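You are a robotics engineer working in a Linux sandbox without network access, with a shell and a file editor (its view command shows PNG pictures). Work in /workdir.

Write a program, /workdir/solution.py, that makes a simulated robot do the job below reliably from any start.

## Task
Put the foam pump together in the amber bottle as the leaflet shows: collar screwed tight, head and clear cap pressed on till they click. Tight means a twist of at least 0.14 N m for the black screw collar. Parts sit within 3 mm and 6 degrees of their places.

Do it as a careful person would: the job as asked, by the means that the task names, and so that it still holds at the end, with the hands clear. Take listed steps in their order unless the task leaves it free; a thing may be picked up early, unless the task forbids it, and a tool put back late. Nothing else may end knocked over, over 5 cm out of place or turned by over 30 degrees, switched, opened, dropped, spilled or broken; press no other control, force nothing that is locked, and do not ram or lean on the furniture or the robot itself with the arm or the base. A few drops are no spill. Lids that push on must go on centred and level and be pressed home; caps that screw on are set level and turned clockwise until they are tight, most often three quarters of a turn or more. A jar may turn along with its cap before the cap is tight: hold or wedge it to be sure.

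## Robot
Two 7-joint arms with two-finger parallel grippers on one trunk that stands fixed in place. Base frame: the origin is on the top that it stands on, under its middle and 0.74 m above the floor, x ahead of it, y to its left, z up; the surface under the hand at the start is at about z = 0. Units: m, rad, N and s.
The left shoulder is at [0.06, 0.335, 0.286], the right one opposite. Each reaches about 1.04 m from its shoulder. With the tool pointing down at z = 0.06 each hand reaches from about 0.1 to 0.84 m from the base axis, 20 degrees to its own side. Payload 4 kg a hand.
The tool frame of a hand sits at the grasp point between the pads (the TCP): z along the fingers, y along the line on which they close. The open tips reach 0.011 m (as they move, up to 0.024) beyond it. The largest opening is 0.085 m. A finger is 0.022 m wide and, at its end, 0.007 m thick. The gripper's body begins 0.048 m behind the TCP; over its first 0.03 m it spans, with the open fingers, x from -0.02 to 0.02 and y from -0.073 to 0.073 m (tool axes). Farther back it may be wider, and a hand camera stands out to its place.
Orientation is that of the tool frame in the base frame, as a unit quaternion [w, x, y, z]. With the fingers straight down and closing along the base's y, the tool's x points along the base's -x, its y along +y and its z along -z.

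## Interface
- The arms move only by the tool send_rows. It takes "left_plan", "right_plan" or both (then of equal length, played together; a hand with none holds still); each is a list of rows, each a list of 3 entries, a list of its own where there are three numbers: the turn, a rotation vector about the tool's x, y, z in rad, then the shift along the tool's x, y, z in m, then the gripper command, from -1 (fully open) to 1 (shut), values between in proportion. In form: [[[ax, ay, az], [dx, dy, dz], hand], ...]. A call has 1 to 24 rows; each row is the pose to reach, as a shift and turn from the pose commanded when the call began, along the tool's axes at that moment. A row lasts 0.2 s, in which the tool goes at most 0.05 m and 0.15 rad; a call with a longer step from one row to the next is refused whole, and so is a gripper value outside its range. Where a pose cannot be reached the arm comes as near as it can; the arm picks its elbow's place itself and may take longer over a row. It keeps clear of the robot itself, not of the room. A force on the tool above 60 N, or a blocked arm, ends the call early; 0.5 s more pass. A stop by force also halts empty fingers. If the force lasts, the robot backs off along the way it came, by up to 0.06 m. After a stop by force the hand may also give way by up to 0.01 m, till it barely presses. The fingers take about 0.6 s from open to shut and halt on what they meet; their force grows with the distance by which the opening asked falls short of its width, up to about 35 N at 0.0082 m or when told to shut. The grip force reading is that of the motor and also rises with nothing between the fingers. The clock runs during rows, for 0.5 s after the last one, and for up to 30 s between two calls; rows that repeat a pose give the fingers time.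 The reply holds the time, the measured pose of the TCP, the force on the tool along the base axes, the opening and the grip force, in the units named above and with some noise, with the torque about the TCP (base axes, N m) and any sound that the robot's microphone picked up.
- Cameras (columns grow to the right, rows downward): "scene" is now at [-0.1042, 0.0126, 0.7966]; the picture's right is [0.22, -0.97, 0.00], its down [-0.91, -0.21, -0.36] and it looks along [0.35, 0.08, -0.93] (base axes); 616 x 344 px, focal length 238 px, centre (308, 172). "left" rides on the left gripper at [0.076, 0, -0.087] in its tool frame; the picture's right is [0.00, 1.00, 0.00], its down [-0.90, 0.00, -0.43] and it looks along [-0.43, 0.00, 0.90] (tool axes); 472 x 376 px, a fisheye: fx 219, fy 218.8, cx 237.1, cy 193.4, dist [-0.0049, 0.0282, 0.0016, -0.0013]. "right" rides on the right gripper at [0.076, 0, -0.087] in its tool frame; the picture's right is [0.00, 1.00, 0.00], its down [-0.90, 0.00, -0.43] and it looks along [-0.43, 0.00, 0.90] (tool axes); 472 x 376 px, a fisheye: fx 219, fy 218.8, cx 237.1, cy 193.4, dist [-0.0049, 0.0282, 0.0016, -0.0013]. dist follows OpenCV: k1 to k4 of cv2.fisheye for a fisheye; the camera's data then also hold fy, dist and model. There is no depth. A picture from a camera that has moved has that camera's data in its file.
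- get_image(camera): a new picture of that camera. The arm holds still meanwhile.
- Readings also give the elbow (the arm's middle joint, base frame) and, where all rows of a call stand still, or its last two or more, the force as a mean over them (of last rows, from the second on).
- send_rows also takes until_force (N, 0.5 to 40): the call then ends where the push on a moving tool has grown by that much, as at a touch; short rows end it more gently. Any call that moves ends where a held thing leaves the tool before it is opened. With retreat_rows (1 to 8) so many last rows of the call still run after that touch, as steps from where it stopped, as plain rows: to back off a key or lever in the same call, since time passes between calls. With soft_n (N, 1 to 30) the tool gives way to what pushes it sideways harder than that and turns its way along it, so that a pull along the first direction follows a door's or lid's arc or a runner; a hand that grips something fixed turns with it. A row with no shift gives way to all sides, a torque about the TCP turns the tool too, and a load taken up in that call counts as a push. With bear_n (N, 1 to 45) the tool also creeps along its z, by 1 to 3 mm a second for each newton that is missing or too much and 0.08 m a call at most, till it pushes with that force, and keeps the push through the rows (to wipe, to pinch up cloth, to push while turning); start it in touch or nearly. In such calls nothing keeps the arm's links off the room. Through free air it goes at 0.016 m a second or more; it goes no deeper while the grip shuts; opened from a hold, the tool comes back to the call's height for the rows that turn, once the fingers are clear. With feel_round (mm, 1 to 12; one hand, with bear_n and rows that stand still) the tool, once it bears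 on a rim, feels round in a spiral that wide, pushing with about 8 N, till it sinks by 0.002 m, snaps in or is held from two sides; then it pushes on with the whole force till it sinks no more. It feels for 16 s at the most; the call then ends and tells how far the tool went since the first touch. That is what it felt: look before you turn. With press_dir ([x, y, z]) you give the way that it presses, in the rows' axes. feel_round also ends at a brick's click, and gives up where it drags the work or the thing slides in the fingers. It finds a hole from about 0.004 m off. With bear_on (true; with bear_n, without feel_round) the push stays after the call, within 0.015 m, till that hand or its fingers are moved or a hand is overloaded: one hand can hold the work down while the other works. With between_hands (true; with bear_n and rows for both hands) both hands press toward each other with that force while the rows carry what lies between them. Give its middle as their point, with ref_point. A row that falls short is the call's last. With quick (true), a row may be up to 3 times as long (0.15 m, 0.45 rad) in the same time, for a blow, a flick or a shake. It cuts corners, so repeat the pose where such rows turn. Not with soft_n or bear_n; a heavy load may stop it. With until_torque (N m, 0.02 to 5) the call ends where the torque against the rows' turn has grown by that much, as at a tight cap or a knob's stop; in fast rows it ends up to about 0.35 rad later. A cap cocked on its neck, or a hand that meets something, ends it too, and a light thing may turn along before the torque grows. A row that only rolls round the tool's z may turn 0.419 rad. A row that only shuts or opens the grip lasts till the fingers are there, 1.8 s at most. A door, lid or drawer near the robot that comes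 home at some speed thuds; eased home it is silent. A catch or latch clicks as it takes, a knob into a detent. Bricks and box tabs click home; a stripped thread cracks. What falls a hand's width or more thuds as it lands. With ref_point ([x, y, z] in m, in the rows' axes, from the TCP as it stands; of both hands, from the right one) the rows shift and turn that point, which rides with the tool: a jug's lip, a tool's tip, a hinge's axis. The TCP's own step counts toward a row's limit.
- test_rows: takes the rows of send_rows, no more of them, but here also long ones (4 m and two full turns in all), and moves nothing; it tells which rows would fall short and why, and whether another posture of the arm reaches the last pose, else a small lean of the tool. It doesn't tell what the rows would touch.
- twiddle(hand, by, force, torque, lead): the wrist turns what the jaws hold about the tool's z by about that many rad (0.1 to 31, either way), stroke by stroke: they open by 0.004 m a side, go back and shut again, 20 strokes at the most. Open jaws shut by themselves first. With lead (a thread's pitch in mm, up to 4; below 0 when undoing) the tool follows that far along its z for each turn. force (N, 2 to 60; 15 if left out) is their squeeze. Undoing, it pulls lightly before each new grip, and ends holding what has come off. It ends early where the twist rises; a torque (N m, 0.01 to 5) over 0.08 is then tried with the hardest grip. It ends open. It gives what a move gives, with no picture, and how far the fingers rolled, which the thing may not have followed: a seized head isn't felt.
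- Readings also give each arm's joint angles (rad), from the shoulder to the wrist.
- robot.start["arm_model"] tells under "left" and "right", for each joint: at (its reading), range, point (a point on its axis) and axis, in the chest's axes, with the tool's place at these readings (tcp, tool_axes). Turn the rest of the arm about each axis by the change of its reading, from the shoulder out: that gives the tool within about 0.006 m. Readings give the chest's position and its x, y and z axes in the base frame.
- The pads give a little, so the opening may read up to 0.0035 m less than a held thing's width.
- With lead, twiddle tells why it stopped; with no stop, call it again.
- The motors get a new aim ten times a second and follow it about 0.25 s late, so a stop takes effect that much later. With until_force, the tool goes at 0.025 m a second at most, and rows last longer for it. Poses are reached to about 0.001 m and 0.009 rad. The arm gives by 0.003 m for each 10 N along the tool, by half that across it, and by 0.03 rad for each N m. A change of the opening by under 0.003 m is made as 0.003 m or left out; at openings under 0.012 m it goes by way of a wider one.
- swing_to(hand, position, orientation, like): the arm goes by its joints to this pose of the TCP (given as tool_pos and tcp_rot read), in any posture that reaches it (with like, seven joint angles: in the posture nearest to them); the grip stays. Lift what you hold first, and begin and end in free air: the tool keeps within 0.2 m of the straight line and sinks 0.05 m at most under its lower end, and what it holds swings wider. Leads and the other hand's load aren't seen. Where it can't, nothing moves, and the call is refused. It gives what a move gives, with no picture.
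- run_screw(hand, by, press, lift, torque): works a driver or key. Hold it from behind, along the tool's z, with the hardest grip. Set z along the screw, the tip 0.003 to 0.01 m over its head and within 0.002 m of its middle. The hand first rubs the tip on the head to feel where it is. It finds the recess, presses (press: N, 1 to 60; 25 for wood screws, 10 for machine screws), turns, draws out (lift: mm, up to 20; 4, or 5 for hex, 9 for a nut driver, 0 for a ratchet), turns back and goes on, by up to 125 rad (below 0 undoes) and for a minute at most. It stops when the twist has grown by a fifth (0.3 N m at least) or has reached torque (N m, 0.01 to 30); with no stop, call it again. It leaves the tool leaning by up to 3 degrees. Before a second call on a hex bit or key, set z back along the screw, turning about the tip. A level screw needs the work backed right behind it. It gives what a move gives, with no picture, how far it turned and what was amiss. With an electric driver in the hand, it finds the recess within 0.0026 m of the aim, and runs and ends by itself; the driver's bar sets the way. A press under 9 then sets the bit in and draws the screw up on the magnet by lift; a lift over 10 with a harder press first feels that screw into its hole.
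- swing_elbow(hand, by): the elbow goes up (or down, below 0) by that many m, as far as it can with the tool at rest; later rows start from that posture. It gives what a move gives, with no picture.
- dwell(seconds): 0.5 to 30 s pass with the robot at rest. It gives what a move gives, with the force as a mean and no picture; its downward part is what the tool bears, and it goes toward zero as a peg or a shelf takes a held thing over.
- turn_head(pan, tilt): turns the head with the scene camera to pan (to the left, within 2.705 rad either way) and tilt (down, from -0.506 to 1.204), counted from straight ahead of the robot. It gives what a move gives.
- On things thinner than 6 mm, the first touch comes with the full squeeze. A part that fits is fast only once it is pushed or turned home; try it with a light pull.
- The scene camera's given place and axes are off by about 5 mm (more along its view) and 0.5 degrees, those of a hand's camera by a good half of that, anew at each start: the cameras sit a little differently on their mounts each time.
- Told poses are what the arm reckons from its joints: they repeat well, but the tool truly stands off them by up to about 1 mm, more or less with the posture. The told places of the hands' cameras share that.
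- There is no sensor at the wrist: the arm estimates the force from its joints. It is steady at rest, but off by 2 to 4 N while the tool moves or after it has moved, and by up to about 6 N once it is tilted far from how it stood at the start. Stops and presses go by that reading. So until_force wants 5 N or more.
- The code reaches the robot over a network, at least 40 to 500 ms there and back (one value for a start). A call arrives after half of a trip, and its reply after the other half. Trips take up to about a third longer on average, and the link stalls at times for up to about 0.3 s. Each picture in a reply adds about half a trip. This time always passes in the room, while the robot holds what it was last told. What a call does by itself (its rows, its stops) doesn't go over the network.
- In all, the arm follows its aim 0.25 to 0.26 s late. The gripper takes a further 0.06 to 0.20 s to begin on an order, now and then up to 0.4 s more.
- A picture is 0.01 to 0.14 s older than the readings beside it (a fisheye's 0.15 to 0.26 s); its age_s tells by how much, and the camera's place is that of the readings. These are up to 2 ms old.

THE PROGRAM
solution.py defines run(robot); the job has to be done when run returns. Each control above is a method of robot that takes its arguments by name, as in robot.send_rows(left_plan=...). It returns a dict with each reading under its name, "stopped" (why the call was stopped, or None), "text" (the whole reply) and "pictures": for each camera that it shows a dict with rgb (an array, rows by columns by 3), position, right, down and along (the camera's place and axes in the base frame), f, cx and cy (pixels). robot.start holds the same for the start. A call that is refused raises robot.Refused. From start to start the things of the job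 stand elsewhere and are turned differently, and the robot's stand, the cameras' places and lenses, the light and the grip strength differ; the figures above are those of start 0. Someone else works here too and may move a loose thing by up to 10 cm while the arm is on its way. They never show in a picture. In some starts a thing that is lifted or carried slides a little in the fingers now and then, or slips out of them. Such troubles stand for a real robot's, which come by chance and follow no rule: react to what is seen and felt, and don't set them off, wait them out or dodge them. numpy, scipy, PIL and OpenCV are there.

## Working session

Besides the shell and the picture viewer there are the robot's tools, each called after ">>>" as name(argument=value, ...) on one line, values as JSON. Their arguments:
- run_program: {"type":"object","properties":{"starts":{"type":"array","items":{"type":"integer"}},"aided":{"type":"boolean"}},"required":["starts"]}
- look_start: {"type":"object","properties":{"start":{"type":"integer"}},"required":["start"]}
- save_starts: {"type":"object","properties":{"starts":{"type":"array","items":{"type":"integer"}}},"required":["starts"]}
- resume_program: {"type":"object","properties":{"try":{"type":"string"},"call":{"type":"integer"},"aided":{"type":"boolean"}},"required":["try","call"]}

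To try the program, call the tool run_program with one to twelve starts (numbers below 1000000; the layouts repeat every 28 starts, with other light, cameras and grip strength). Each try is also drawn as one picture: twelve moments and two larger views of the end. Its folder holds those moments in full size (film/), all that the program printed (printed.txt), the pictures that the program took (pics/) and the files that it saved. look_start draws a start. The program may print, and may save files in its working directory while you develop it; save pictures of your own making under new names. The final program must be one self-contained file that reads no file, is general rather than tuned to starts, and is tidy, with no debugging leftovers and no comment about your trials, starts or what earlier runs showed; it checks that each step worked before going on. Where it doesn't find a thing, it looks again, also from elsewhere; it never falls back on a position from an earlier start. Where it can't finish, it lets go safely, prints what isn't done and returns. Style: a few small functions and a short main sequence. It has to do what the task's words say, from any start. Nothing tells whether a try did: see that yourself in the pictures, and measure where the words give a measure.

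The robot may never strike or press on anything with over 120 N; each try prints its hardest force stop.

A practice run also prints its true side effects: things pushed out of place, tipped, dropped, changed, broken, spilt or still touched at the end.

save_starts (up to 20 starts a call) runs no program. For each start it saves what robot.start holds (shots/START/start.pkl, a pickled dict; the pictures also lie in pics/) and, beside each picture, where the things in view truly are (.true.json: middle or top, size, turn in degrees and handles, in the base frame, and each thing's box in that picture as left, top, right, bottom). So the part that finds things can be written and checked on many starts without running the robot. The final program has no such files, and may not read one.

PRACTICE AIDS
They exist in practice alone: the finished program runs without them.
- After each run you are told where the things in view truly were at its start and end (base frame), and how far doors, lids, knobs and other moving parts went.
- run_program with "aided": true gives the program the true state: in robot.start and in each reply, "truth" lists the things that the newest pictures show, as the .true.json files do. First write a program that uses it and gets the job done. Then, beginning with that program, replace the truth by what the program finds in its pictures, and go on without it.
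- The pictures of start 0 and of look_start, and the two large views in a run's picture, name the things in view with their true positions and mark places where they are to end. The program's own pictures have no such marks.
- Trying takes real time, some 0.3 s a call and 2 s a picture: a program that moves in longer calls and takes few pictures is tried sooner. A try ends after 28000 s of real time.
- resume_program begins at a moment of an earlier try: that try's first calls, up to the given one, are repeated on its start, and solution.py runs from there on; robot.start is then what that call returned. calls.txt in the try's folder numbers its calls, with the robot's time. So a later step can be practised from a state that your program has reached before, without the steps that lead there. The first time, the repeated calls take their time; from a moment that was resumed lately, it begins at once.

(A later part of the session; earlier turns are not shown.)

```bash
cd /workdir; cat src/e_plan.py src/f_bench.py
```

```text
# ---------------------------------------------------------------- planning grasps

WIDE = 0.018          # by how much the fingers open from a part where there is room
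STROKE = 1.6          # by how much the hand turns the collar with one grip


@dataclass
class Grasp:
    tool: np.ndarray          # the tool's pose in the part's frame
    band: Band
    opening: float
    cost: float


def holds(band, tilt):
    """Tool poses at this tilt from a part's axis that hold the band, and what each lacks of a perfect hold."""
    heights = [band.low + 0.0102] if band is WALL else np.arange(band.low - 0.006, band.high + 0.008, 0.002)
    backs = np.arange(0, 0.011, 0.002) * np.sign(np.sin(tilt)) if abs(np.sin(tilt)) > 0.1 else [0]
    tools = pose([(-back, 0.0146 * (band is WALL), height) for back in backs for height in heights])
    tools = tools @ turn(Y, -tilt) @ TOOL_DOWN @ pose([0, 0, 0.01 - tip_reach(band.width)])
    x, _, z = np.moveaxis(carry(inv(tools), np.outer(np.linspace(band.low, band.high, 15), Z)), -1, 0)
    behind = tip_reach(band.width) - z
    inside = np.min([0.011 - np.abs(x), behind, 0.037 - behind], 0)
    depth, length = inside.max(-1), (inside > 0).mean(-1) * (band.high - band.low)
    lack = 2 * np.maximum(0, 1 - depth / 0.008) + np.maximum(0, 1 - length / 0.014) + np.maximum(0, 3 - length / 0.002)
    good = (depth > 0.0025) & (length > min(0.005, 0.8 * (band.high - band.low)))
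    return tools[good], lack[good]


def release_height(part, width, tools, below, room=1.5 * MM):
    """How far above its seat the part has to be let go for the fingers to clear what is below."""
    hand = np.vstack([hand_points(width), hand_points(width + 0.008)])
    heights = np.r_[np.arange(0, part.drop + MM / 2, MM), np.inf]
    clear = [gap(carry(lifted(tools, part.seat + part.proud + h), hand), below) > room - 2.5 * MM * (part is SEAL) for h in heights[:-1]]
    return heights[np.argmax(clear + [np.full(np.shape(clear[0]), True)], 0)]


def approach(tool):
    return pose(0.05 * unit(Z - tool[..., :3, 2])) @ tool


def best_grasp(part, band, place, options, costs, solids):
    """The cheapest of some like tool poses, if any fits, counting also how narrowly the hand gets there."""
    own = [] if band is WALL else moved(place, part.solids)
    wider = [(frame, half) for frame, half in own if half[0] > band.width / 2 + MM or np.isfinite(half[1]) and not len(band.azimuths)]
    tools, least = place @ options, (0.3 if band.width < 0.011 else 1.2) * MM
    shut = gap(carry(tools, hand_points(band.width)), solids + wider)
    order = np.argsort(costs + 100 * np.maximum(0, 0.005 - shut) + 100 * (shut < least))[:4]
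    order, found = order[shut[order] > least], []
    for play in ((0.005,) if band is WALL else (0.009, 0.006, 0.004)) if len(order) else ():
        opening = band.width + 2 * play
        way = np.linspace(tools[order], approach(tools[order]), 5)
        room = np.minimum(gap(carry(way, hand_points(opening)), solids + own).min(0), shut[order])
        total = costs[order] + 100 * np.maximum(0, 0.005 - room) + 20 * np.maximum(0, 0.012 - room) + 40 * (0.009 - play)
        found += [Grasp(options[i], band, opening, cost) for i, cost, fits in zip(order, total, room > least) if fits]
        if room[0] > 0.005:
            break
    return sorted(found, key=lambda grasp: grasp.cost)[:1]


def grasps(part, place, solids, below=None):
    """Grasps of a part where it lies, cheapest first; with below, only such as can also put it into the bottle."""
    solids = nearby(solids + MAST + ARM_BASES, place[:3, 3], 0.3)
    kinds, found, drops = [], [], {}
    for band in part.bands:
        for tilt in [0] if band is WALL else np.radians(np.arange(-165, 181, 15)):
            tools, lack = holds(band, tilt)
            azimuths = band.azimuths if len(band.azimuths) else np.arctan2(place[2, 1], place[2, 0]) + around(24)
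            for frame in band.frame @ turn(Z, azimuths) if len(tools) else []:
                up = (place @ frame @ tools[0])[2, :3]
                if up[2] < 0.01 and abs(up[1]) < 0.45:
                    awkward = 0.8 * (1 + up[2]) + 0.25 * abs(tilt) + 1.5 * max(0, -up[0]) + 2 * abs(up[1])
                    kinds.append((band, tilt, frame @ tools, lack + awkward))
    for band, tilt, options, costs in sorted(kinds, key=lambda kind: kind[3].min()):
        found.sort(key=lambda grasp: -grasp.cost)
        while found and found[-1].cost < costs.min() + 0.3:
            yield found.pop()
        if (band, tilt) not in drops:
            drops[band, tilt] = 0 if below is None else release_height(part, band.width, options, below)
        costs = costs + 30 * drops[band, tilt]
        if costs.min() < np.inf:
            found += best_grasp(part, band, place, options[costs < np.inf], costs[costs < np.inf], solids)
    yield from sorted(found, key=lambda grasp: grasp.cost)


# ---------------------------------------------------------------- the two arms in the room

def best_of(options, count):
    """The cheapest of the first few options that exist; an option begins with its cost."""
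    return min(itertools.islice(filter(None, options), count), key=lambda option: option[0], default=None)


class Bench:
    """The arms, what is known of the room and the things, and moves that keep clear of them."""

    def __init__(self, robot):
        self.clues = {}       # where parts were when they got lost
        self.robot, self.arms = robot, [Arm(robot, side, self.clues) for side in ("left", "right")]
        self.room, self.table = list(TABLE), None
        self.places, self.parking = {}, {}
        self.fitted = {}      # the parts in the bottle, with the heights of their feet
        self.spout = 0 * X    # the way that the head's spout points, once it is on

    def other(self, arm):
        return self.arms[arm is self.arms[0]]

    def holder(self):
        return next((arm for arm in self.arms if arm.part), None)

    def whereabouts(self, thing):
        """The point of the table over which a thing was last known to be."""
        point = middle_of(thing, self.places[thing]) if thing in self.places else self.clues.get(thing, self.station(thing)[:3, 3])
        return point * [1, 1, 0]

    def station(self, part):
        return self.places[BOARD] @ pose(MM * np.array(STATIONS[part]))

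    def on_bottle(self, part):
        return part in self.fitted or not self.holder() and norm(self.whereabouts(part) - self.whereabouts(BOTTLE)) < 0.035

    def cocked(self, part):
        return part in self.places and self.on_bottle(part)

    def clicked(self):
        return any(arm.clicked for arm in self.arms)

    def stack(self):
        """The bottle and the parts put in so far, in the bottle's frame."""
        return BOTTLE.solids + SHOULDER + [solid for part, height in self.fitted.items() for solid in moved(pose(height * Z), part.solids)]

    def things(self, *without):
        shapes = {BOTTLE: self.stack(), LEAFLET: EASEL}
        return [solid for thing, place in self.places.items() if thing not in without for solid in moved(place, shapes.get(thing, thing.solids))]

    def solids(self, *without):
        return self.room + self.things(*without)

    def reach(self, arm, tools, solids, other=None):
        """Cost and posture for the first of some tool poses, such that the rest follow from it by short moves."""
        first = q = arm.chain.postures(tools[0])
        if not len(first):
            return None
        other = self.other(arm).balls_at(self.parking[self.other(arm)], OPEN) if other is None else other
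        bulk, room, slack = np.array([ball for ball in hand_balls(0.05) if ball[3] > 0.02]), np.ones(len(q)), np.ones(len(q))
        for tool in tools:
            q, there = arm.chain.follow(q, tool)
            room = np.minimum(room, np.where(there, arm.clearance(q, solids, other, bulk), -1))
            slack = np.minimum(slack, arm.chain.slack(q))
            good = (room > 0.003) & (slack > 0.04)
            first, q, room, slack = first[good], q[good], room[good], slack[good]
            if not len(q):
                return None
        travel = norm((first - arm.q) * JOINT_WEIGHTS, axis=1)
        detour = np.maximum(0, -arm.clearance((first + arm.q) / 2, solids, other, bulk))
        cost = (0.3 if arm.part else 0.12) * travel + 5 * detour + 25 * np.maximum(0, 0.04 - room) + 3 * np.maximum(0, 0.3 - slack) + 2 * np.maximum(0, 0.4 - np.abs(q[:, 5]))
        cost += 10 * np.maximum(0, 0.11 - apart(link_balls(*arm.chain.forward(q)[:2]), other))
        cost += sum(np.maximum(0, 2 - norm((first - posture) * JOINT_WEIGHTS, axis=1)) for posture in arm.shunned)
        return cost.min(), first[cost.argmin()]

    def clearance(self, arm):
        solids, other, hand = self.solids(), self.other(arm).balls(), arm.hand()
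        return lambda q: arm.clearance(q, solids, other, hand)

    def low_clearance(self, arm, goal):
        """Clearance on a way that keeps a load low and well over the table, as far as the way's ends do."""
        zone, clearance = [(self.table[0], self.table[1] - [0.15, 0.15, 0.2])], self.clearance(arm)

        def outside(q):
            return np.maximum(0, distance(arm.chain.forward(q)[0][:, :3, 3], zone))
        leeway = outside(np.array([arm.q, goal])).max() + 0.025
        return lambda q: np.minimum(clearance(q), leeway - outside(q))

    def way(self, arm, q, margins=(0.025, 0.018, 0.012, 0.008), rounds=60):
        tests = [(self.low_clearance(arm, q), 0.02)] * bool(arm.part) + [(self.clearance(arm), margin) for margin in margins]
        return next(filter(None, (route(arm.chain, arm.q, q, *test, rounds) for test in tests)), [])

    def go(self, arm, q):
        """Swing an arm to a posture by a free way, found anew where the arm leaves the planned one."""
        target = arm.chain.forward(q[None])[0][0]
        for attempt in range(4):
            if attempt:
                side = arm.chain.within(arm.q + 0.25 * random.standard_normal((40, 7)))
                all(map(arm.swing, self.way(arm, side[self.clearance(arm)(side).argmax()], rounds=10)))
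            all(map(arm.swing, self.way(arm, q)))
            if np.abs(arm.tool - target).max() < 0.02:
                return
        arm.shunned.append(q)
        raise Trouble(f"no free way for the {arm.side} arm")

    def furnish(self, table):
        """Take the room from the table's outline: an edge far from the arms' bases stands at a wall with a shelf."""
        self.table, (frame, half) = block(table, [0.8, 1.22, 1]), (table, TOP.solids[0][1])
        for axis, sign in itertools.product((0, 1), (1, -1)):
            out = sign * frame[:3, axis]
            edge, facing = frame[:3, 3] @ out + half[axis], turn(Z, np.arctan2(out[1], out[0]))
            self.room.append(block(facing @ pose([edge + 0.95, 0, 0]), [1, 6, 6]))
            if min(edge - base[:3, 3] @ out for base, _ in ARM_BASES) > 0.15:
                fixtures = block(facing @ pose([edge + 0.5, 0, 0]), [1, 6, 6]), block(facing @ pose([edge + 0.3, 0, 1.645]), [1, 6, 2])
                self.room += [solid for solid in fixtures if min(gap(arm.balls(), [solid]) for arm in self.arms) > -0.025]
        for arm in self.arms:
            for joint in (1, 2) if distance(arm.chain.points[3], self.room) < 0.08 else ():      # it can't straighten up to change sides
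                (arm.chain.high if arm.q[joint] < 0 else arm.chain.low)[joint] = 0

    def choose_parking(self, arm):
        """A roomy, compact posture above the things and away from the work, and easy to get to from the way the arm stands."""
        work, clearance = (self.places[BOARD][:3, 3] + self.places[BOTTLE][:3, 3]) / 2, self.clearance(arm)

        def merit(changes):
            q = arm.chain.within(arm.q + changes)
            tool, joints, _ = arm.chain.forward(q)
            points = np.concatenate([link_balls(tool, joints)[:, 4:, :3], tool[:, None, :3, 3]], 1)
            span, heights = norm(points[..., :2] - arm.chain.points[0][:2], axis=2).max(1), points[..., 2]
            excess = np.maximum(0, [span - 0.42, 0.38 - heights.min(1), heights.max(1) - 0.8, heights[:, -1] - 0.6]).sum(0)
            away = np.minimum(distance(points, [rod(work, work + 0.6 * Z, 0)]), 0.6)
            return away.mean(1) + away.min(1) + 10 * np.minimum(clearance(q), 0.05) - 5 * excess - 0.05 * norm(changes, axis=1)
        options = (arm.chain.within(arm.q + climb(merit, np.array([0.9, 0.5, 0.8, 0.5, 0.5, 0.5, 0.5]), 10, 450)) for _ in range(10))
        self.parking[arm] = next((q for q in options if self.way(arm, q, [0.02], 10)), arm.q)

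    def parked(self, arm):
        return np.abs(arm.q - self.parking[arm]).max() < 0.2

    def park(self, arm):
        if not self.parked(arm):
            self.go(arm, self.parking[arm])

    def send(self, arm, q):
        """Bring one arm to a posture with the other out of its way; if it hems the other in, it makes room first."""
        try:
            self.park(self.other(arm))
        except Trouble:
            self.park(arm)
            self.park(self.other(arm))
        self.go(arm, q)

    def plan_look(self, point, span, leans, arms, dislike, other=None):
        """Cost, arm and posture for a clear sight of a point; dislike puts a cost on the direction that it is seen from."""
        solids, screens = self.solids(), [solid for solid in self.things() if norm((solid[0][:3, 3] - point)[:2]) > 0.02]

        def option(arm):
            frame = turn(Z, random.uniform(0, 7)) @ turn(Y, random.uniform(*leans)) @ turn(Z, random.uniform(0, 7))
            eye = point + span * frame[:3, 2]
            tool = pose(eye) @ frame @ TOOL_DOWN @ turn(Y, 0.15) @ pose(-CAMERA_PLACE)
            hand, sight = carry(tool, arm.hand()), [rod(eye, point + 0.05 * frame[:3, 2], 0.01)]
            clear = first_hit(eye, -frame[None, :3, 2], screens + MAST + ARM_BASES)[0] > span - 0.04 and gap(hand, solids + MAST + ARM_BASES) > 0.025
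            found = clear and (other is None or min(apart(hand, other) - 0.03, gap(other, sight)) > 0) and self.reach(arm, [tool], solids, other)
            if found and gap(link_balls(*arm.chain.forward(found[1][None])[:2])[0], sight) > 0:
                return found[0] + dislike(frame[:3, 2]) + 0.5 * (not self.parked(self.other(arm))), arm, found[1]
        return best_of((option(arm) for _ in range(200) for arm in arms), 16)

    def plan_pick(self, arm, part, grasp):
        tool = self.places[part] @ grasp.tool
        return self.reach(arm, [approach(tool), tool, lifted(tool, self.lift(part))], self.solids(part))

    def lift(self, part):
        """How far a part has to rise to come free of what it stands on or in."""
        balls, heights = carry(self.places[part], balls_of(part.solids)), np.arange(0.04, 0.14, 0.01)
        free = gap(carry(pose(np.outer(heights, Z)), balls), self.solids(part)) > 0.005
        return heights[np.argmax(free)]

    def plan_put(self, arm, part, grasp, count=24):
        """Cost, posture and the part's pose at its seat."""
        solids, hand = self.solids(part, BOTTLE), hand_balls(grasp.band.width + 0.008)
        rise = self.hover_height(part)

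        def option(yaw):
            seat = lifted(self.places[BOTTLE], part.seat) @ turn(Z, yaw)
            tools = lifted(seat @ grasp.tool, np.array([rise, 0.0, 0.05]))
            found = gap(carry(tools, hand), solids + MAST + ARM_BASES).min() > 0.008 and self.reach(arm, tools, solids)
            return found and (*found, seat)
        return best_of(map(option, around(24)[np.arange(24) * 7 % 24]), count)

    def hover_height(self, part):
        """How far above its seat a part is well clear of the bottle and what sticks out of it."""
        return top_of(self.stack()) + 0.025 - part.seat

    def plan_direct(self, part):
        """Cost, arm, grasp and posture for taking a part so that it can go straight into the bottle."""
        puts = {}

        def option(grasp, arm):
            pick, key = self.plan_pick(arm, part, grasp), (arm, *np.round(grasp.tool[2, :3], 2))
            if pick and key not in puts:
                puts[key] = self.plan_put(arm, part, grasp, 3)
            return pick and puts[key] and (grasp.cost + pick[0] + puts[key][0], arm, grasp, pick[1])
        choices = grasps(part, self.places[part], self.solids(part), self.stack())
        return best_of((option(grasp, arm) for grasp in choices for arm in self.arms), 8)

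    def free_spots(self, arm, part):
        """Free places on the table, best first: roomy, near the bottle and in easy reach, above all of this arm."""
        grid = np.stack(np.meshgrid(np.arange(0.1, 0.6, 0.025), np.arange(-0.6, 0.5, 0.025), [0.012]), -1).reshape(-1, 3)
        things = self.solids(part)[1:] + MAST + ARM_BASES
        room = np.minimum(distance(grid[:, None] + np.outer([0, 0.08], Z), things).min(1), -distance(grid, [self.table]))
        spans = np.array([norm((grid - own.chain.points[0])[:, :2], axis=1) for own in (arm, self.other(arm))])
        behind = distance(np.linspace(grid, self.over_bottle(0), 12), moved(self.places[LEAFLET], EASEL)).min(0) < 0.04
        cost = 20 * np.maximum(0, 0.11 - room) + norm(grid - self.places[BOTTLE][:3, 3], axis=1)
        cost += [10, 1] @ np.maximum(0, np.abs(spans - 0.46) - 0.17) + random.uniform(0, 0.1, len(grid))
        order = np.argsort(cost + 10 * behind)
        return grid[order[room[order] > 0.05]][:5] * [1, 1, 0]

    def plan_set_down(self, arm, part, grasp, stance):
        """Cost, posture and the part's pose for setting it on the table on its foot, its side or its top."""
        solids = self.solids(part)
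        hand = np.vstack([hand_points(grasp.band.width), hand_points(grasp.band.width + WIDE)])

        def option(spot, yaw):
            place = pose(spot) @ turn(Z, yaw) @ rest
            tools = lifted(place @ grasp.tool, np.array([0.05, 0.001]))
            clear = gap(carry(tools, hand), solids + MAST + ARM_BASES).min() > 0.5 * MM
            found = clear and self.reach(arm, tools, solids)
            return found and (*found, place)
        rest = {"foot": np.eye(4), "side": lying(part) @ turn(Z, -np.arctan2(grasp.tool[1, 2], grasp.tool[0, 2])), "top": upended(part)}[stance]
        if (rest @ grasp.tool)[2, 2] < -0.2:
            return best_of(itertools.starmap(option, itertools.product(self.free_spots(arm, part), around(12))), 6)

    def plan_shift(self, part, stance):
        """Cost, arm, grasp and posture for taking a part so that it can be set down in a better way."""
        puts = {}

        def option(grasp, arm):
            pick, key = self.plan_pick(arm, part, grasp), (arm, *np.round(grasp.tool[2], 3))
            if pick and key not in puts:
                puts[key] = self.plan_set_down(arm, part, grasp, stance)
            return pick and puts[key] and (grasp.cost + pick[0] + puts[key][0], arm, grasp, pick[1])
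        choices = grasps(part, self.places[part], self.solids(part))
        return best_of((option(grasp, arm) for grasp in choices for arm in self.arms), 4)

    def plan_above(self, arm, point, other=None, count=12):
        """Cost, arm, posture and tool pose for working straight down on a point; beside the other arm's hold, with room for strokes."""
        solids = self.solids(BOTTLE)

        def option(yaw):
            tool = pose(point) @ turn(Z, yaw) @ TOOL_DOWN
            strokes = [] if other is None else tool @ turn(Z, STROKE * np.array([-0.5, 0, 0.6]))
            found = self.reach(arm, [lifted(tool, 0.04), lifted(tool, -0.01), *strokes], solids, other)
            return found and (found[0], arm, found[1], tool)
        return best_of(map(option, around(12)[np.arange(12) * 5 % 12]), count)

    def over_bottle(self, height):
        return self.places[BOTTLE][:3, 3] + height * Z

    def roomy_shifts(self):
        """Free shifts of the bottle along the table, best first: a hand that turns over it needs room from the arms' bases."""
        shifts = np.vstack([np.zeros(3)] + [span * heading(around(16)) for span in (0.03, 0.06, 0.09)])
        spots = self.over_bottle(0.01) + shifts
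        room = np.minimum(distance(np.linspace(spots[0], spots, 6), self.things(BOTTLE) + MAST).min(0), -distance(spots, [self.table]))
        order = np.argsort(5 * np.maximum(0, 0.16 - distance(spots, ARM_BASES)) + norm(shifts, axis=1))
        return shifts[order[room[order] > min(0.04, room[0] - MM)]]

    def plan_hold(self, height, shift):
        """Cost, arm, posture, tool pose and slide for holding the bottle from the side and swinging it aside about the wrist,
        so that the other arm can work above it."""
        solids = self.solids(BOTTLE)

        def option(arm, yaw, stance):
            tool = self.places[BOTTLE] @ turn(Z, yaw) @ stance
            change = np.r_[shift, np.cross(unit(tool[:3, 2] * [1, 1, 0]), shift) / 0.28]
            slides = nudge(np.outer([0, 0.5, 1], change), self.over_bottle(0))
            way = np.array([approach(tool), *slides @ tool, approach(slides[-1] @ tool)])
            found = gap(carry(way, hand_balls(OPEN)), solids + MAST + ARM_BASES).min() > 0.004 and self.reach(arm, way[:-1], solids)
            return found and (found[0] - stance[2, 2] + 100 * abs(stance[0, 3]), arm, found[1], tool, slides[-1])

        def shared(cost, arm, q, tool, slide):
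            balls = arm.balls_at(arm.chain.follow(q[None], slide @ tool)[0][0], 0.055)
            above = self.plan_above(self.other(arm), self.over_bottle(height) + shift, balls, 4)
            return above and (cost + above[0], arm, q, tool, slide)
        options = filter(None, itertools.starmap(option, itertools.product(self.arms, around(72), BOTTLE_HOLDS)))
        return best_of(itertools.starmap(shared, sorted(options, key=lambda option: option[0])), 6)
```

```bash
cd /workdir; cat src/h_task.py
```

```text
# ---------------------------------------------------------------- handling the parts

FIRM = 45.0
SHORT_OF_SEAT = 0.0025
TIGHT = 0.4           # well over the twist that the task asks for, as the arms feel it only roughly
PITCH = 0.003
PECKS = np.vstack([np.zeros(3), 1.3 * MM * heading(around(6)), 2.6 * MM * heading(around(12))])


def aim_anew(bench, arm, thing, tool):
    """Look at a thing from close by; a tool pose that was planned for it follows it to where it now shows."""
    last = bench.places[thing]
    confirm(bench, thing, [glance(bench, arm)])
    return bench.places[thing] @ inv(last) @ tool


def feel_depth(arm, tool):
    """How far below this pose the finger inside the seal is just clear of what lies there."""
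    arm.ease(lifted(tool, 0.002))
    touched = not arm.move(lifted(tool, -0.01), 0.003, TOUCH)
    return min(0, arm.aim[2, 3] + 0.7 * MM - tool[2, 3]) * touched


def pick(bench, part, arm, grasp, q):
    """Take a part and lift it free."""
    arm.grip(grasp.opening)
    bench.send(arm, q)
    tool = aim_anew(bench, arm, part, bench.places[part] @ grasp.tool)
    arm.move(approach(tool))
    if part is SEAL:
        tool, grasp.tool = lifted(np.array([tool, grasp.tool]), feel_depth(arm, tool))
        arm.move(tool, 0.004)
    else:
        arm.ease(tool)
    arm.grasp = grasp
    if norm(arm.tool[:3, 3] - tool[:3, 3]) < 0.002:
        arm.grip(grasp.band.width - grasp.band.squeeze)
    if not (arm.holding() and arm.width < grasp.band.width + 0.003):
        step_back(arm, grasp.opening)
        raise Trouble("the fingers did not get hold of it")
    arm.part, rise = part, bench.lift(part)
    del bench.places[part]
    arm.move(lifted(arm.aim, rise), 0.008)


def let_go(arm, opening):
    """Take the push off, open the fingers and draw them back, rising so that they drag nothing along."""
    arm.part = None
    arm.move(lifted(arm.aim, 1.3 * max(0, arm.tool[2, 3] - arm.aim[2, 3])))
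    arm.grip(opening)
    arm.move(lifted(arm.aim @ pose(-0.045 * Z), 0.015), 0.008)


def set_down(bench, arm, stances=("foot", "side", "top")):
    """Put what the arm holds on a free place on the table, in the first of the stances that the hand can give it."""
    plan = next(filter(None, (bench.plan_set_down(arm, arm.part, arm.grasp, stance) for stance in stances)), None)
    require(plan, "there is no way to set it down")
    bench.send(arm, plan[1])
    arm.move(lifted(plan[2] @ arm.grasp.tool, -MM), 0.003, TOUCH)
    bench.places[arm.part] = plan[2]
    let_go(arm, arm.grasp.band.width + WIDE)


def fetch(bench, part):
    """The arm that holds the part so that it can go in; a part that lies awkwardly is first set down in a better way."""
    for arm in bench.arms:
        if arm.part is part:
            return arm
        if arm.part:
            set_down(bench, arm)
    for _ in range(3):
        if not bench.cocked(part):
            locate(bench, part)
        plan = bench.plan_direct(part)
        if not plan and part in (SPRING, GAUZE):      # their ends are alike
            bench.places[part] = bench.places[part] @ upended(part)
            plan = bench.plan_direct(part)
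        if plan:
            pick(bench, part, *plan[1:])
            return plan[1]
        plan, stance = next(((plan, stance) for stance in ("foot", "side") for plan in [bench.plan_shift(part, stance)] if plan), (None, None))
        require(plan, "neither hand can get at it")
        pick(bench, part, *plan[1:])
        set_down(bench, plan[1], [stance])
    raise Trouble("it keeps lying awkwardly")


def feel_in(arm, tool, pecks, slant):
    """Lower the held part at a slant till the tool is at this pose; where it is stopped, lift it a little and try beside.
    Tell how much too short it stays."""
    centre, least, peck, height = np.zeros(3), np.inf, 0, arm.aim[2, 3] - tool[2, 3]
    while peck < pecks:
        aim = pose(centre + PECKS[peck]) @ tool
        arm.move(pose(height * (Z + slant)) @ aim)
        arm.move(lifted(aim, -0.002), 0.003, TOUCH)
        short = arm.tool[2, 3] - tool[2, 3]
        if short < SHORT_OF_SEAT + arm.part.sinks:
            return 0
        if short < least - 0.002:
            centre, least, peck = centre + PECKS[peck], short, 0
        peck, height = peck + 1, short + 0.002
        arm.move(lifted(aim, height))
    return short


def turn_toward(frame, other):
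    """The turn about its z that brings a frame nearest to another."""
    axes = frame[:3, :3].T @ other[:3, :3]
    return np.arctan2(axes[1, 0] - axes[0, 1], axes[0, 0] + axes[1, 1])


def release_pose(bench, arm, lookers):
    """The tool's pose for letting go of the held part, from fresh views of it and of the bottle."""
    part, views = arm.part, [view_of(bench, picture_of(bench, own.side), own, loaded=False) for own in lookers]
    check_hold(bench, arm, views)
    confirm(bench, BOTTLE, views, moved(arm.tool @ inv(arm.grasp.tool), part.solids))
    seat = lifted(bench.places[BOTTLE], part.seat) @ turn(Z, turn_toward(bench.places[BOTTLE], arm.aim @ inv(arm.grasp.tool)))
    above = release_height(part, arm.grasp.band.width, arm.grasp.tool, bench.stack(), 0)
    return lifted(seat @ arm.grasp.tool, part.proud + part.catch + min(above, part.drop))


def lower(bench, arm):
    """Bring the held part down into its place, looking again each time that it is held up."""
    lookers = watchers(bench, arm)
    tool = release_pose(bench, arm, lookers)
    for pecks in (1, 7, len(PECKS)):
        if pecks > 1:
            with suppress(Trouble):
                tool = release_pose(bench, arm, lookers)
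        require(norm(change_between(arm.aim, tool)[3:]) < 0.15, "it has turned in the fingers")
        short = feel_in(arm, tool, pecks, 0.07 * bench.spout)      # the cap's rim passes wide of the spout
        if not short or pecks > 1 and short < arm.part.stuck:
            break
    if arm.part is CAP and short > 0.04:      # it is the wrong way round
        arm.grasp.tool = upended(CAP) @ arm.grasp.tool
    require(short < arm.part.stuck, "it does not go in")
    if arm.part.catch:
        arm.move(lifted(arm.tool, -0.011), 0.002, 3 * TOUCH)


def put(bench, arm):
    """Carry the held part over the bottle, feel it into its place and let go; if it slips there, it may be in all the same."""
    part, plan = arm.part, bench.plan_put(arm, arm.part, arm.grasp)
    require(plan, "the hand can't bring it to the bottle")
    bench.send(arm, plan[1])
    arm.clicked = bench.other(arm).clicked = False
    hover = arm.aim[2, 3]
    try:
        lower(bench, arm)
    except Trouble:
        if arm.part:
            arm.move(lifted(arm.aim, hover - arm.aim[2, 3]), 0.008)
            raise
    if arm.part is SEAL:      # sliding deeper frees the inner finger if the ring clings to it
        arm.part = None
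        arm.grip(0.0135)
        arm.move(lifted(arm.tool, -0.015), 0.002, 30)
    let_go(arm, arm.grasp.opening)
    bench.fitted[part] = part.seat + part.proud


def grip_height(bench):
    return bench.fitted[COLLAR] + 0.009 + tip_reach(0.047)


def step_back(arm, opening):
    arm.grip(opening)
    arm.move(approach(arm.aim), 0.008)


def slide_bottle(bench, holder, tool):
    """Slide the held bottle along the table till the tool is at this pose."""
    start = holder.aim
    holder.move(tool, 0.004, 3 * TOUCH)
    bench.places[BOTTLE] = pose((holder.aim @ inv(start) @ bench.places[BOTTLE])[:3, 3] * [1, 1, 0])


def screw_tight(bench):
    """Hold the bottle with one hand, slid to where there is room, and turn the collar with the other until it is tight."""
    plan = next(filter(None, (bench.plan_hold(grip_height(bench), shift) for shift in bench.roomy_shifts())), None)
    require(plan, "neither hand can hold the bottle")
    _, holder, q, tool, slide = plan
    holder.grip(OPEN)
    bench.send(holder, q)
    tool = aim_anew(bench, holder, BOTTLE, tool)
    holder.move(approach(tool))
    with ExitStack() as afterwards:
        afterwards.callback(step_back, holder, OPEN)
        require(holder.ease(tool), "the hand met something on its way to the bottle")
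        holder.grip(0.047)
        require(0.052 < holder.width < 0.06, "the fingers missed the bottle")
        afterwards.callback(slide_bottle, bench, holder, tool)
        slide_bottle(bench, holder, slide @ tool)
        afterwards.callback(bench.park, bench.other(holder))
        twist_collar(bench, bench.other(holder))


def twist_felt(arm, holder):
    """The twist with which one hand turns the collar against the other, as both of them feel it."""
    return (arm.reply[arm.side + "_wrist_torque"][2] - arm.reply[holder.side + "_wrist_torque"][2]) / 2


def stroke(arm, holder, target):
    """Grip the collar and turn it on; where it resists, go on in small steps and tell whether it gets tight."""
    arm.grip(0.04)
    require(arm.holding(), "the fingers missed the collar")
    loose = twist_felt(arm, holder)
    arm.move(target, 0.01, twist=0.25)
    for _ in range(16 if arm.reply["stopped"] else 0):
        arm.move(arm.aim @ turn(Z, 0.025))
        if twist_felt(arm, holder) - loose > TIGHT:
            return True
    return False


def twist_collar(bench, arm):
    """Turn the collar down its thread, stroke by stroke, until it is tight."""
    plan = bench.plan_above(arm, bench.over_bottle(grip_height(bench)), bench.other(arm).balls())
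    require(plan, "the hand can't get above the collar")
    arm.grip(0.07)
    bench.go(arm, plan[2])
    tool = aim_anew(bench, arm, BOTTLE, plan[3])
    arm.move(lifted(tool, 0.04))
    try:
        require(arm.ease(tool), "the hand met something on its way to the collar")
        for _ in range(16):
            arm.move(tool @ turn(Z, -STROKE / 2))
            sink = min(PITCH * STROKE / (2 * np.pi), bench.fitted[COLLAR] - COLLAR.seat)
            tool, bench.fitted[COLLAR] = lifted(tool, -sink), bench.fitted[COLLAR] - sink
            if stroke(arm, bench.other(arm), tool @ turn(Z, STROKE / 2)):
                return
            arm.grip(0.07)
        raise Trouble("it does not get tight")
    finally:
        step_back(arm, 0.07)


def press_home(bench, part):
    """Press on the top of a part with the finger tips until it clicks or sits, keeping them from straying as the arm gives."""
    opening, force = (0.018, 2 * TOUCH) if part is BARREL else (0, FIRM)
    top = bench.over_bottle(bench.fitted[part] + part.height + tip_reach(opening))
    plan = best_of((bench.plan_above(arm, top) for arm in bench.arms), 2)
    require(plan, "neither hand can get above it")
    _, arm, q, tool = plan
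    arm.grip(opening)
    bench.send(arm, q)
    tool = aim_anew(bench, arm, BOTTLE, tool)
    arm.move(lifted(tool, 0.015))
    way, unloaded = [arm.aim], arm.force[2]
    while len(way) < 28 and not bench.clicked() and arm.force[2] - unloaded < force:
        stray = ((arm.tool - tool) @ [0, 0, tip_reach(0), 1])[:3] * [1, 1, 0]
        way.append(pose(-1.3 * stray * (arm.force[2] - unloaded > 3) - 0.002 * Z) @ arm.aim)
        arm.move(way[-1])
    arm.move(way[0], 0.004)
    arm.move(lifted(tool, 0.04))


def add(bench, part):
    """Get one part into its place and make it fast."""
    if part not in bench.fitted:
        put(bench, fetch(bench, part))
        require(inspect(bench, part) < np.inf, "it is not in its place")
    if part.proud or bench.fitted[part] > part.seat:
        screw_tight(bench) if part is COLLAR else press_home(bench, part)
        bench.fitted[part] = part.seat
        require(inspect(bench, part) < HOME, "it is not home")


def recover(bench, missing, afresh):
    """Take stock after a trouble: find the bottle again and see what has stayed on it; to start afresh, set down what is held."""
    part = missing[0]
    if bench.holder() and afresh:
        set_down(bench, bench.holder())
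    locate(bench, BOTTLE)
    if bench.on_bottle(part):
        inspect(bench, part)
    if bench.cocked(part):
        fetch(bench, part)
    if bench.fitted and part not in bench.fitted:
        below = list(bench.fitted)[-1]
        if not below.proud and inspect(bench, below) == np.inf:
            missing.insert(0, below)


def assemble(bench, missing):
    """Work off the missing parts in their order, starting over where a step fails."""
    failures = []
    while missing:
        count = failures.count(missing[0])
        require(count < 12, f"gave up on the {missing[0].name}")
        try:
            if count:
                recover(bench, missing, count % 2 == 0)
            add(bench, missing[0])
            del missing[0]
        except (Trouble, bench.robot.Refused) as trouble:
            print(f"{missing[0].name}: {trouble}")
            failures.append(missing[0])


def withdraw(bench):
    """Let go of everything and take both hands away."""
    for arm in bench.arms:
        with suppress(Trouble, bench.robot.Refused):
            if arm.part:
                set_down(bench, arm)
        with suppress(Trouble, bench.robot.Refused):
            if arm in bench.parking:
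                bench.park(arm)


def run(robot):
    bench, missing = Bench(robot), list(PARTS)
    try:
        for arm in bench.arms:
            calibrate(arm, robot.start["pictures"][arm.side])
        scan_room(bench)
        for arm in bench.arms:
            bench.choose_parking(arm)
        survey(bench)
        assemble(bench, missing)
    except Exception as trouble:
        print(f"Stopped: {trouble}")
    withdraw(bench)
    print("Not done: " + ", ".join(part.name for part in missing) if missing else "The pump is put together.")
```

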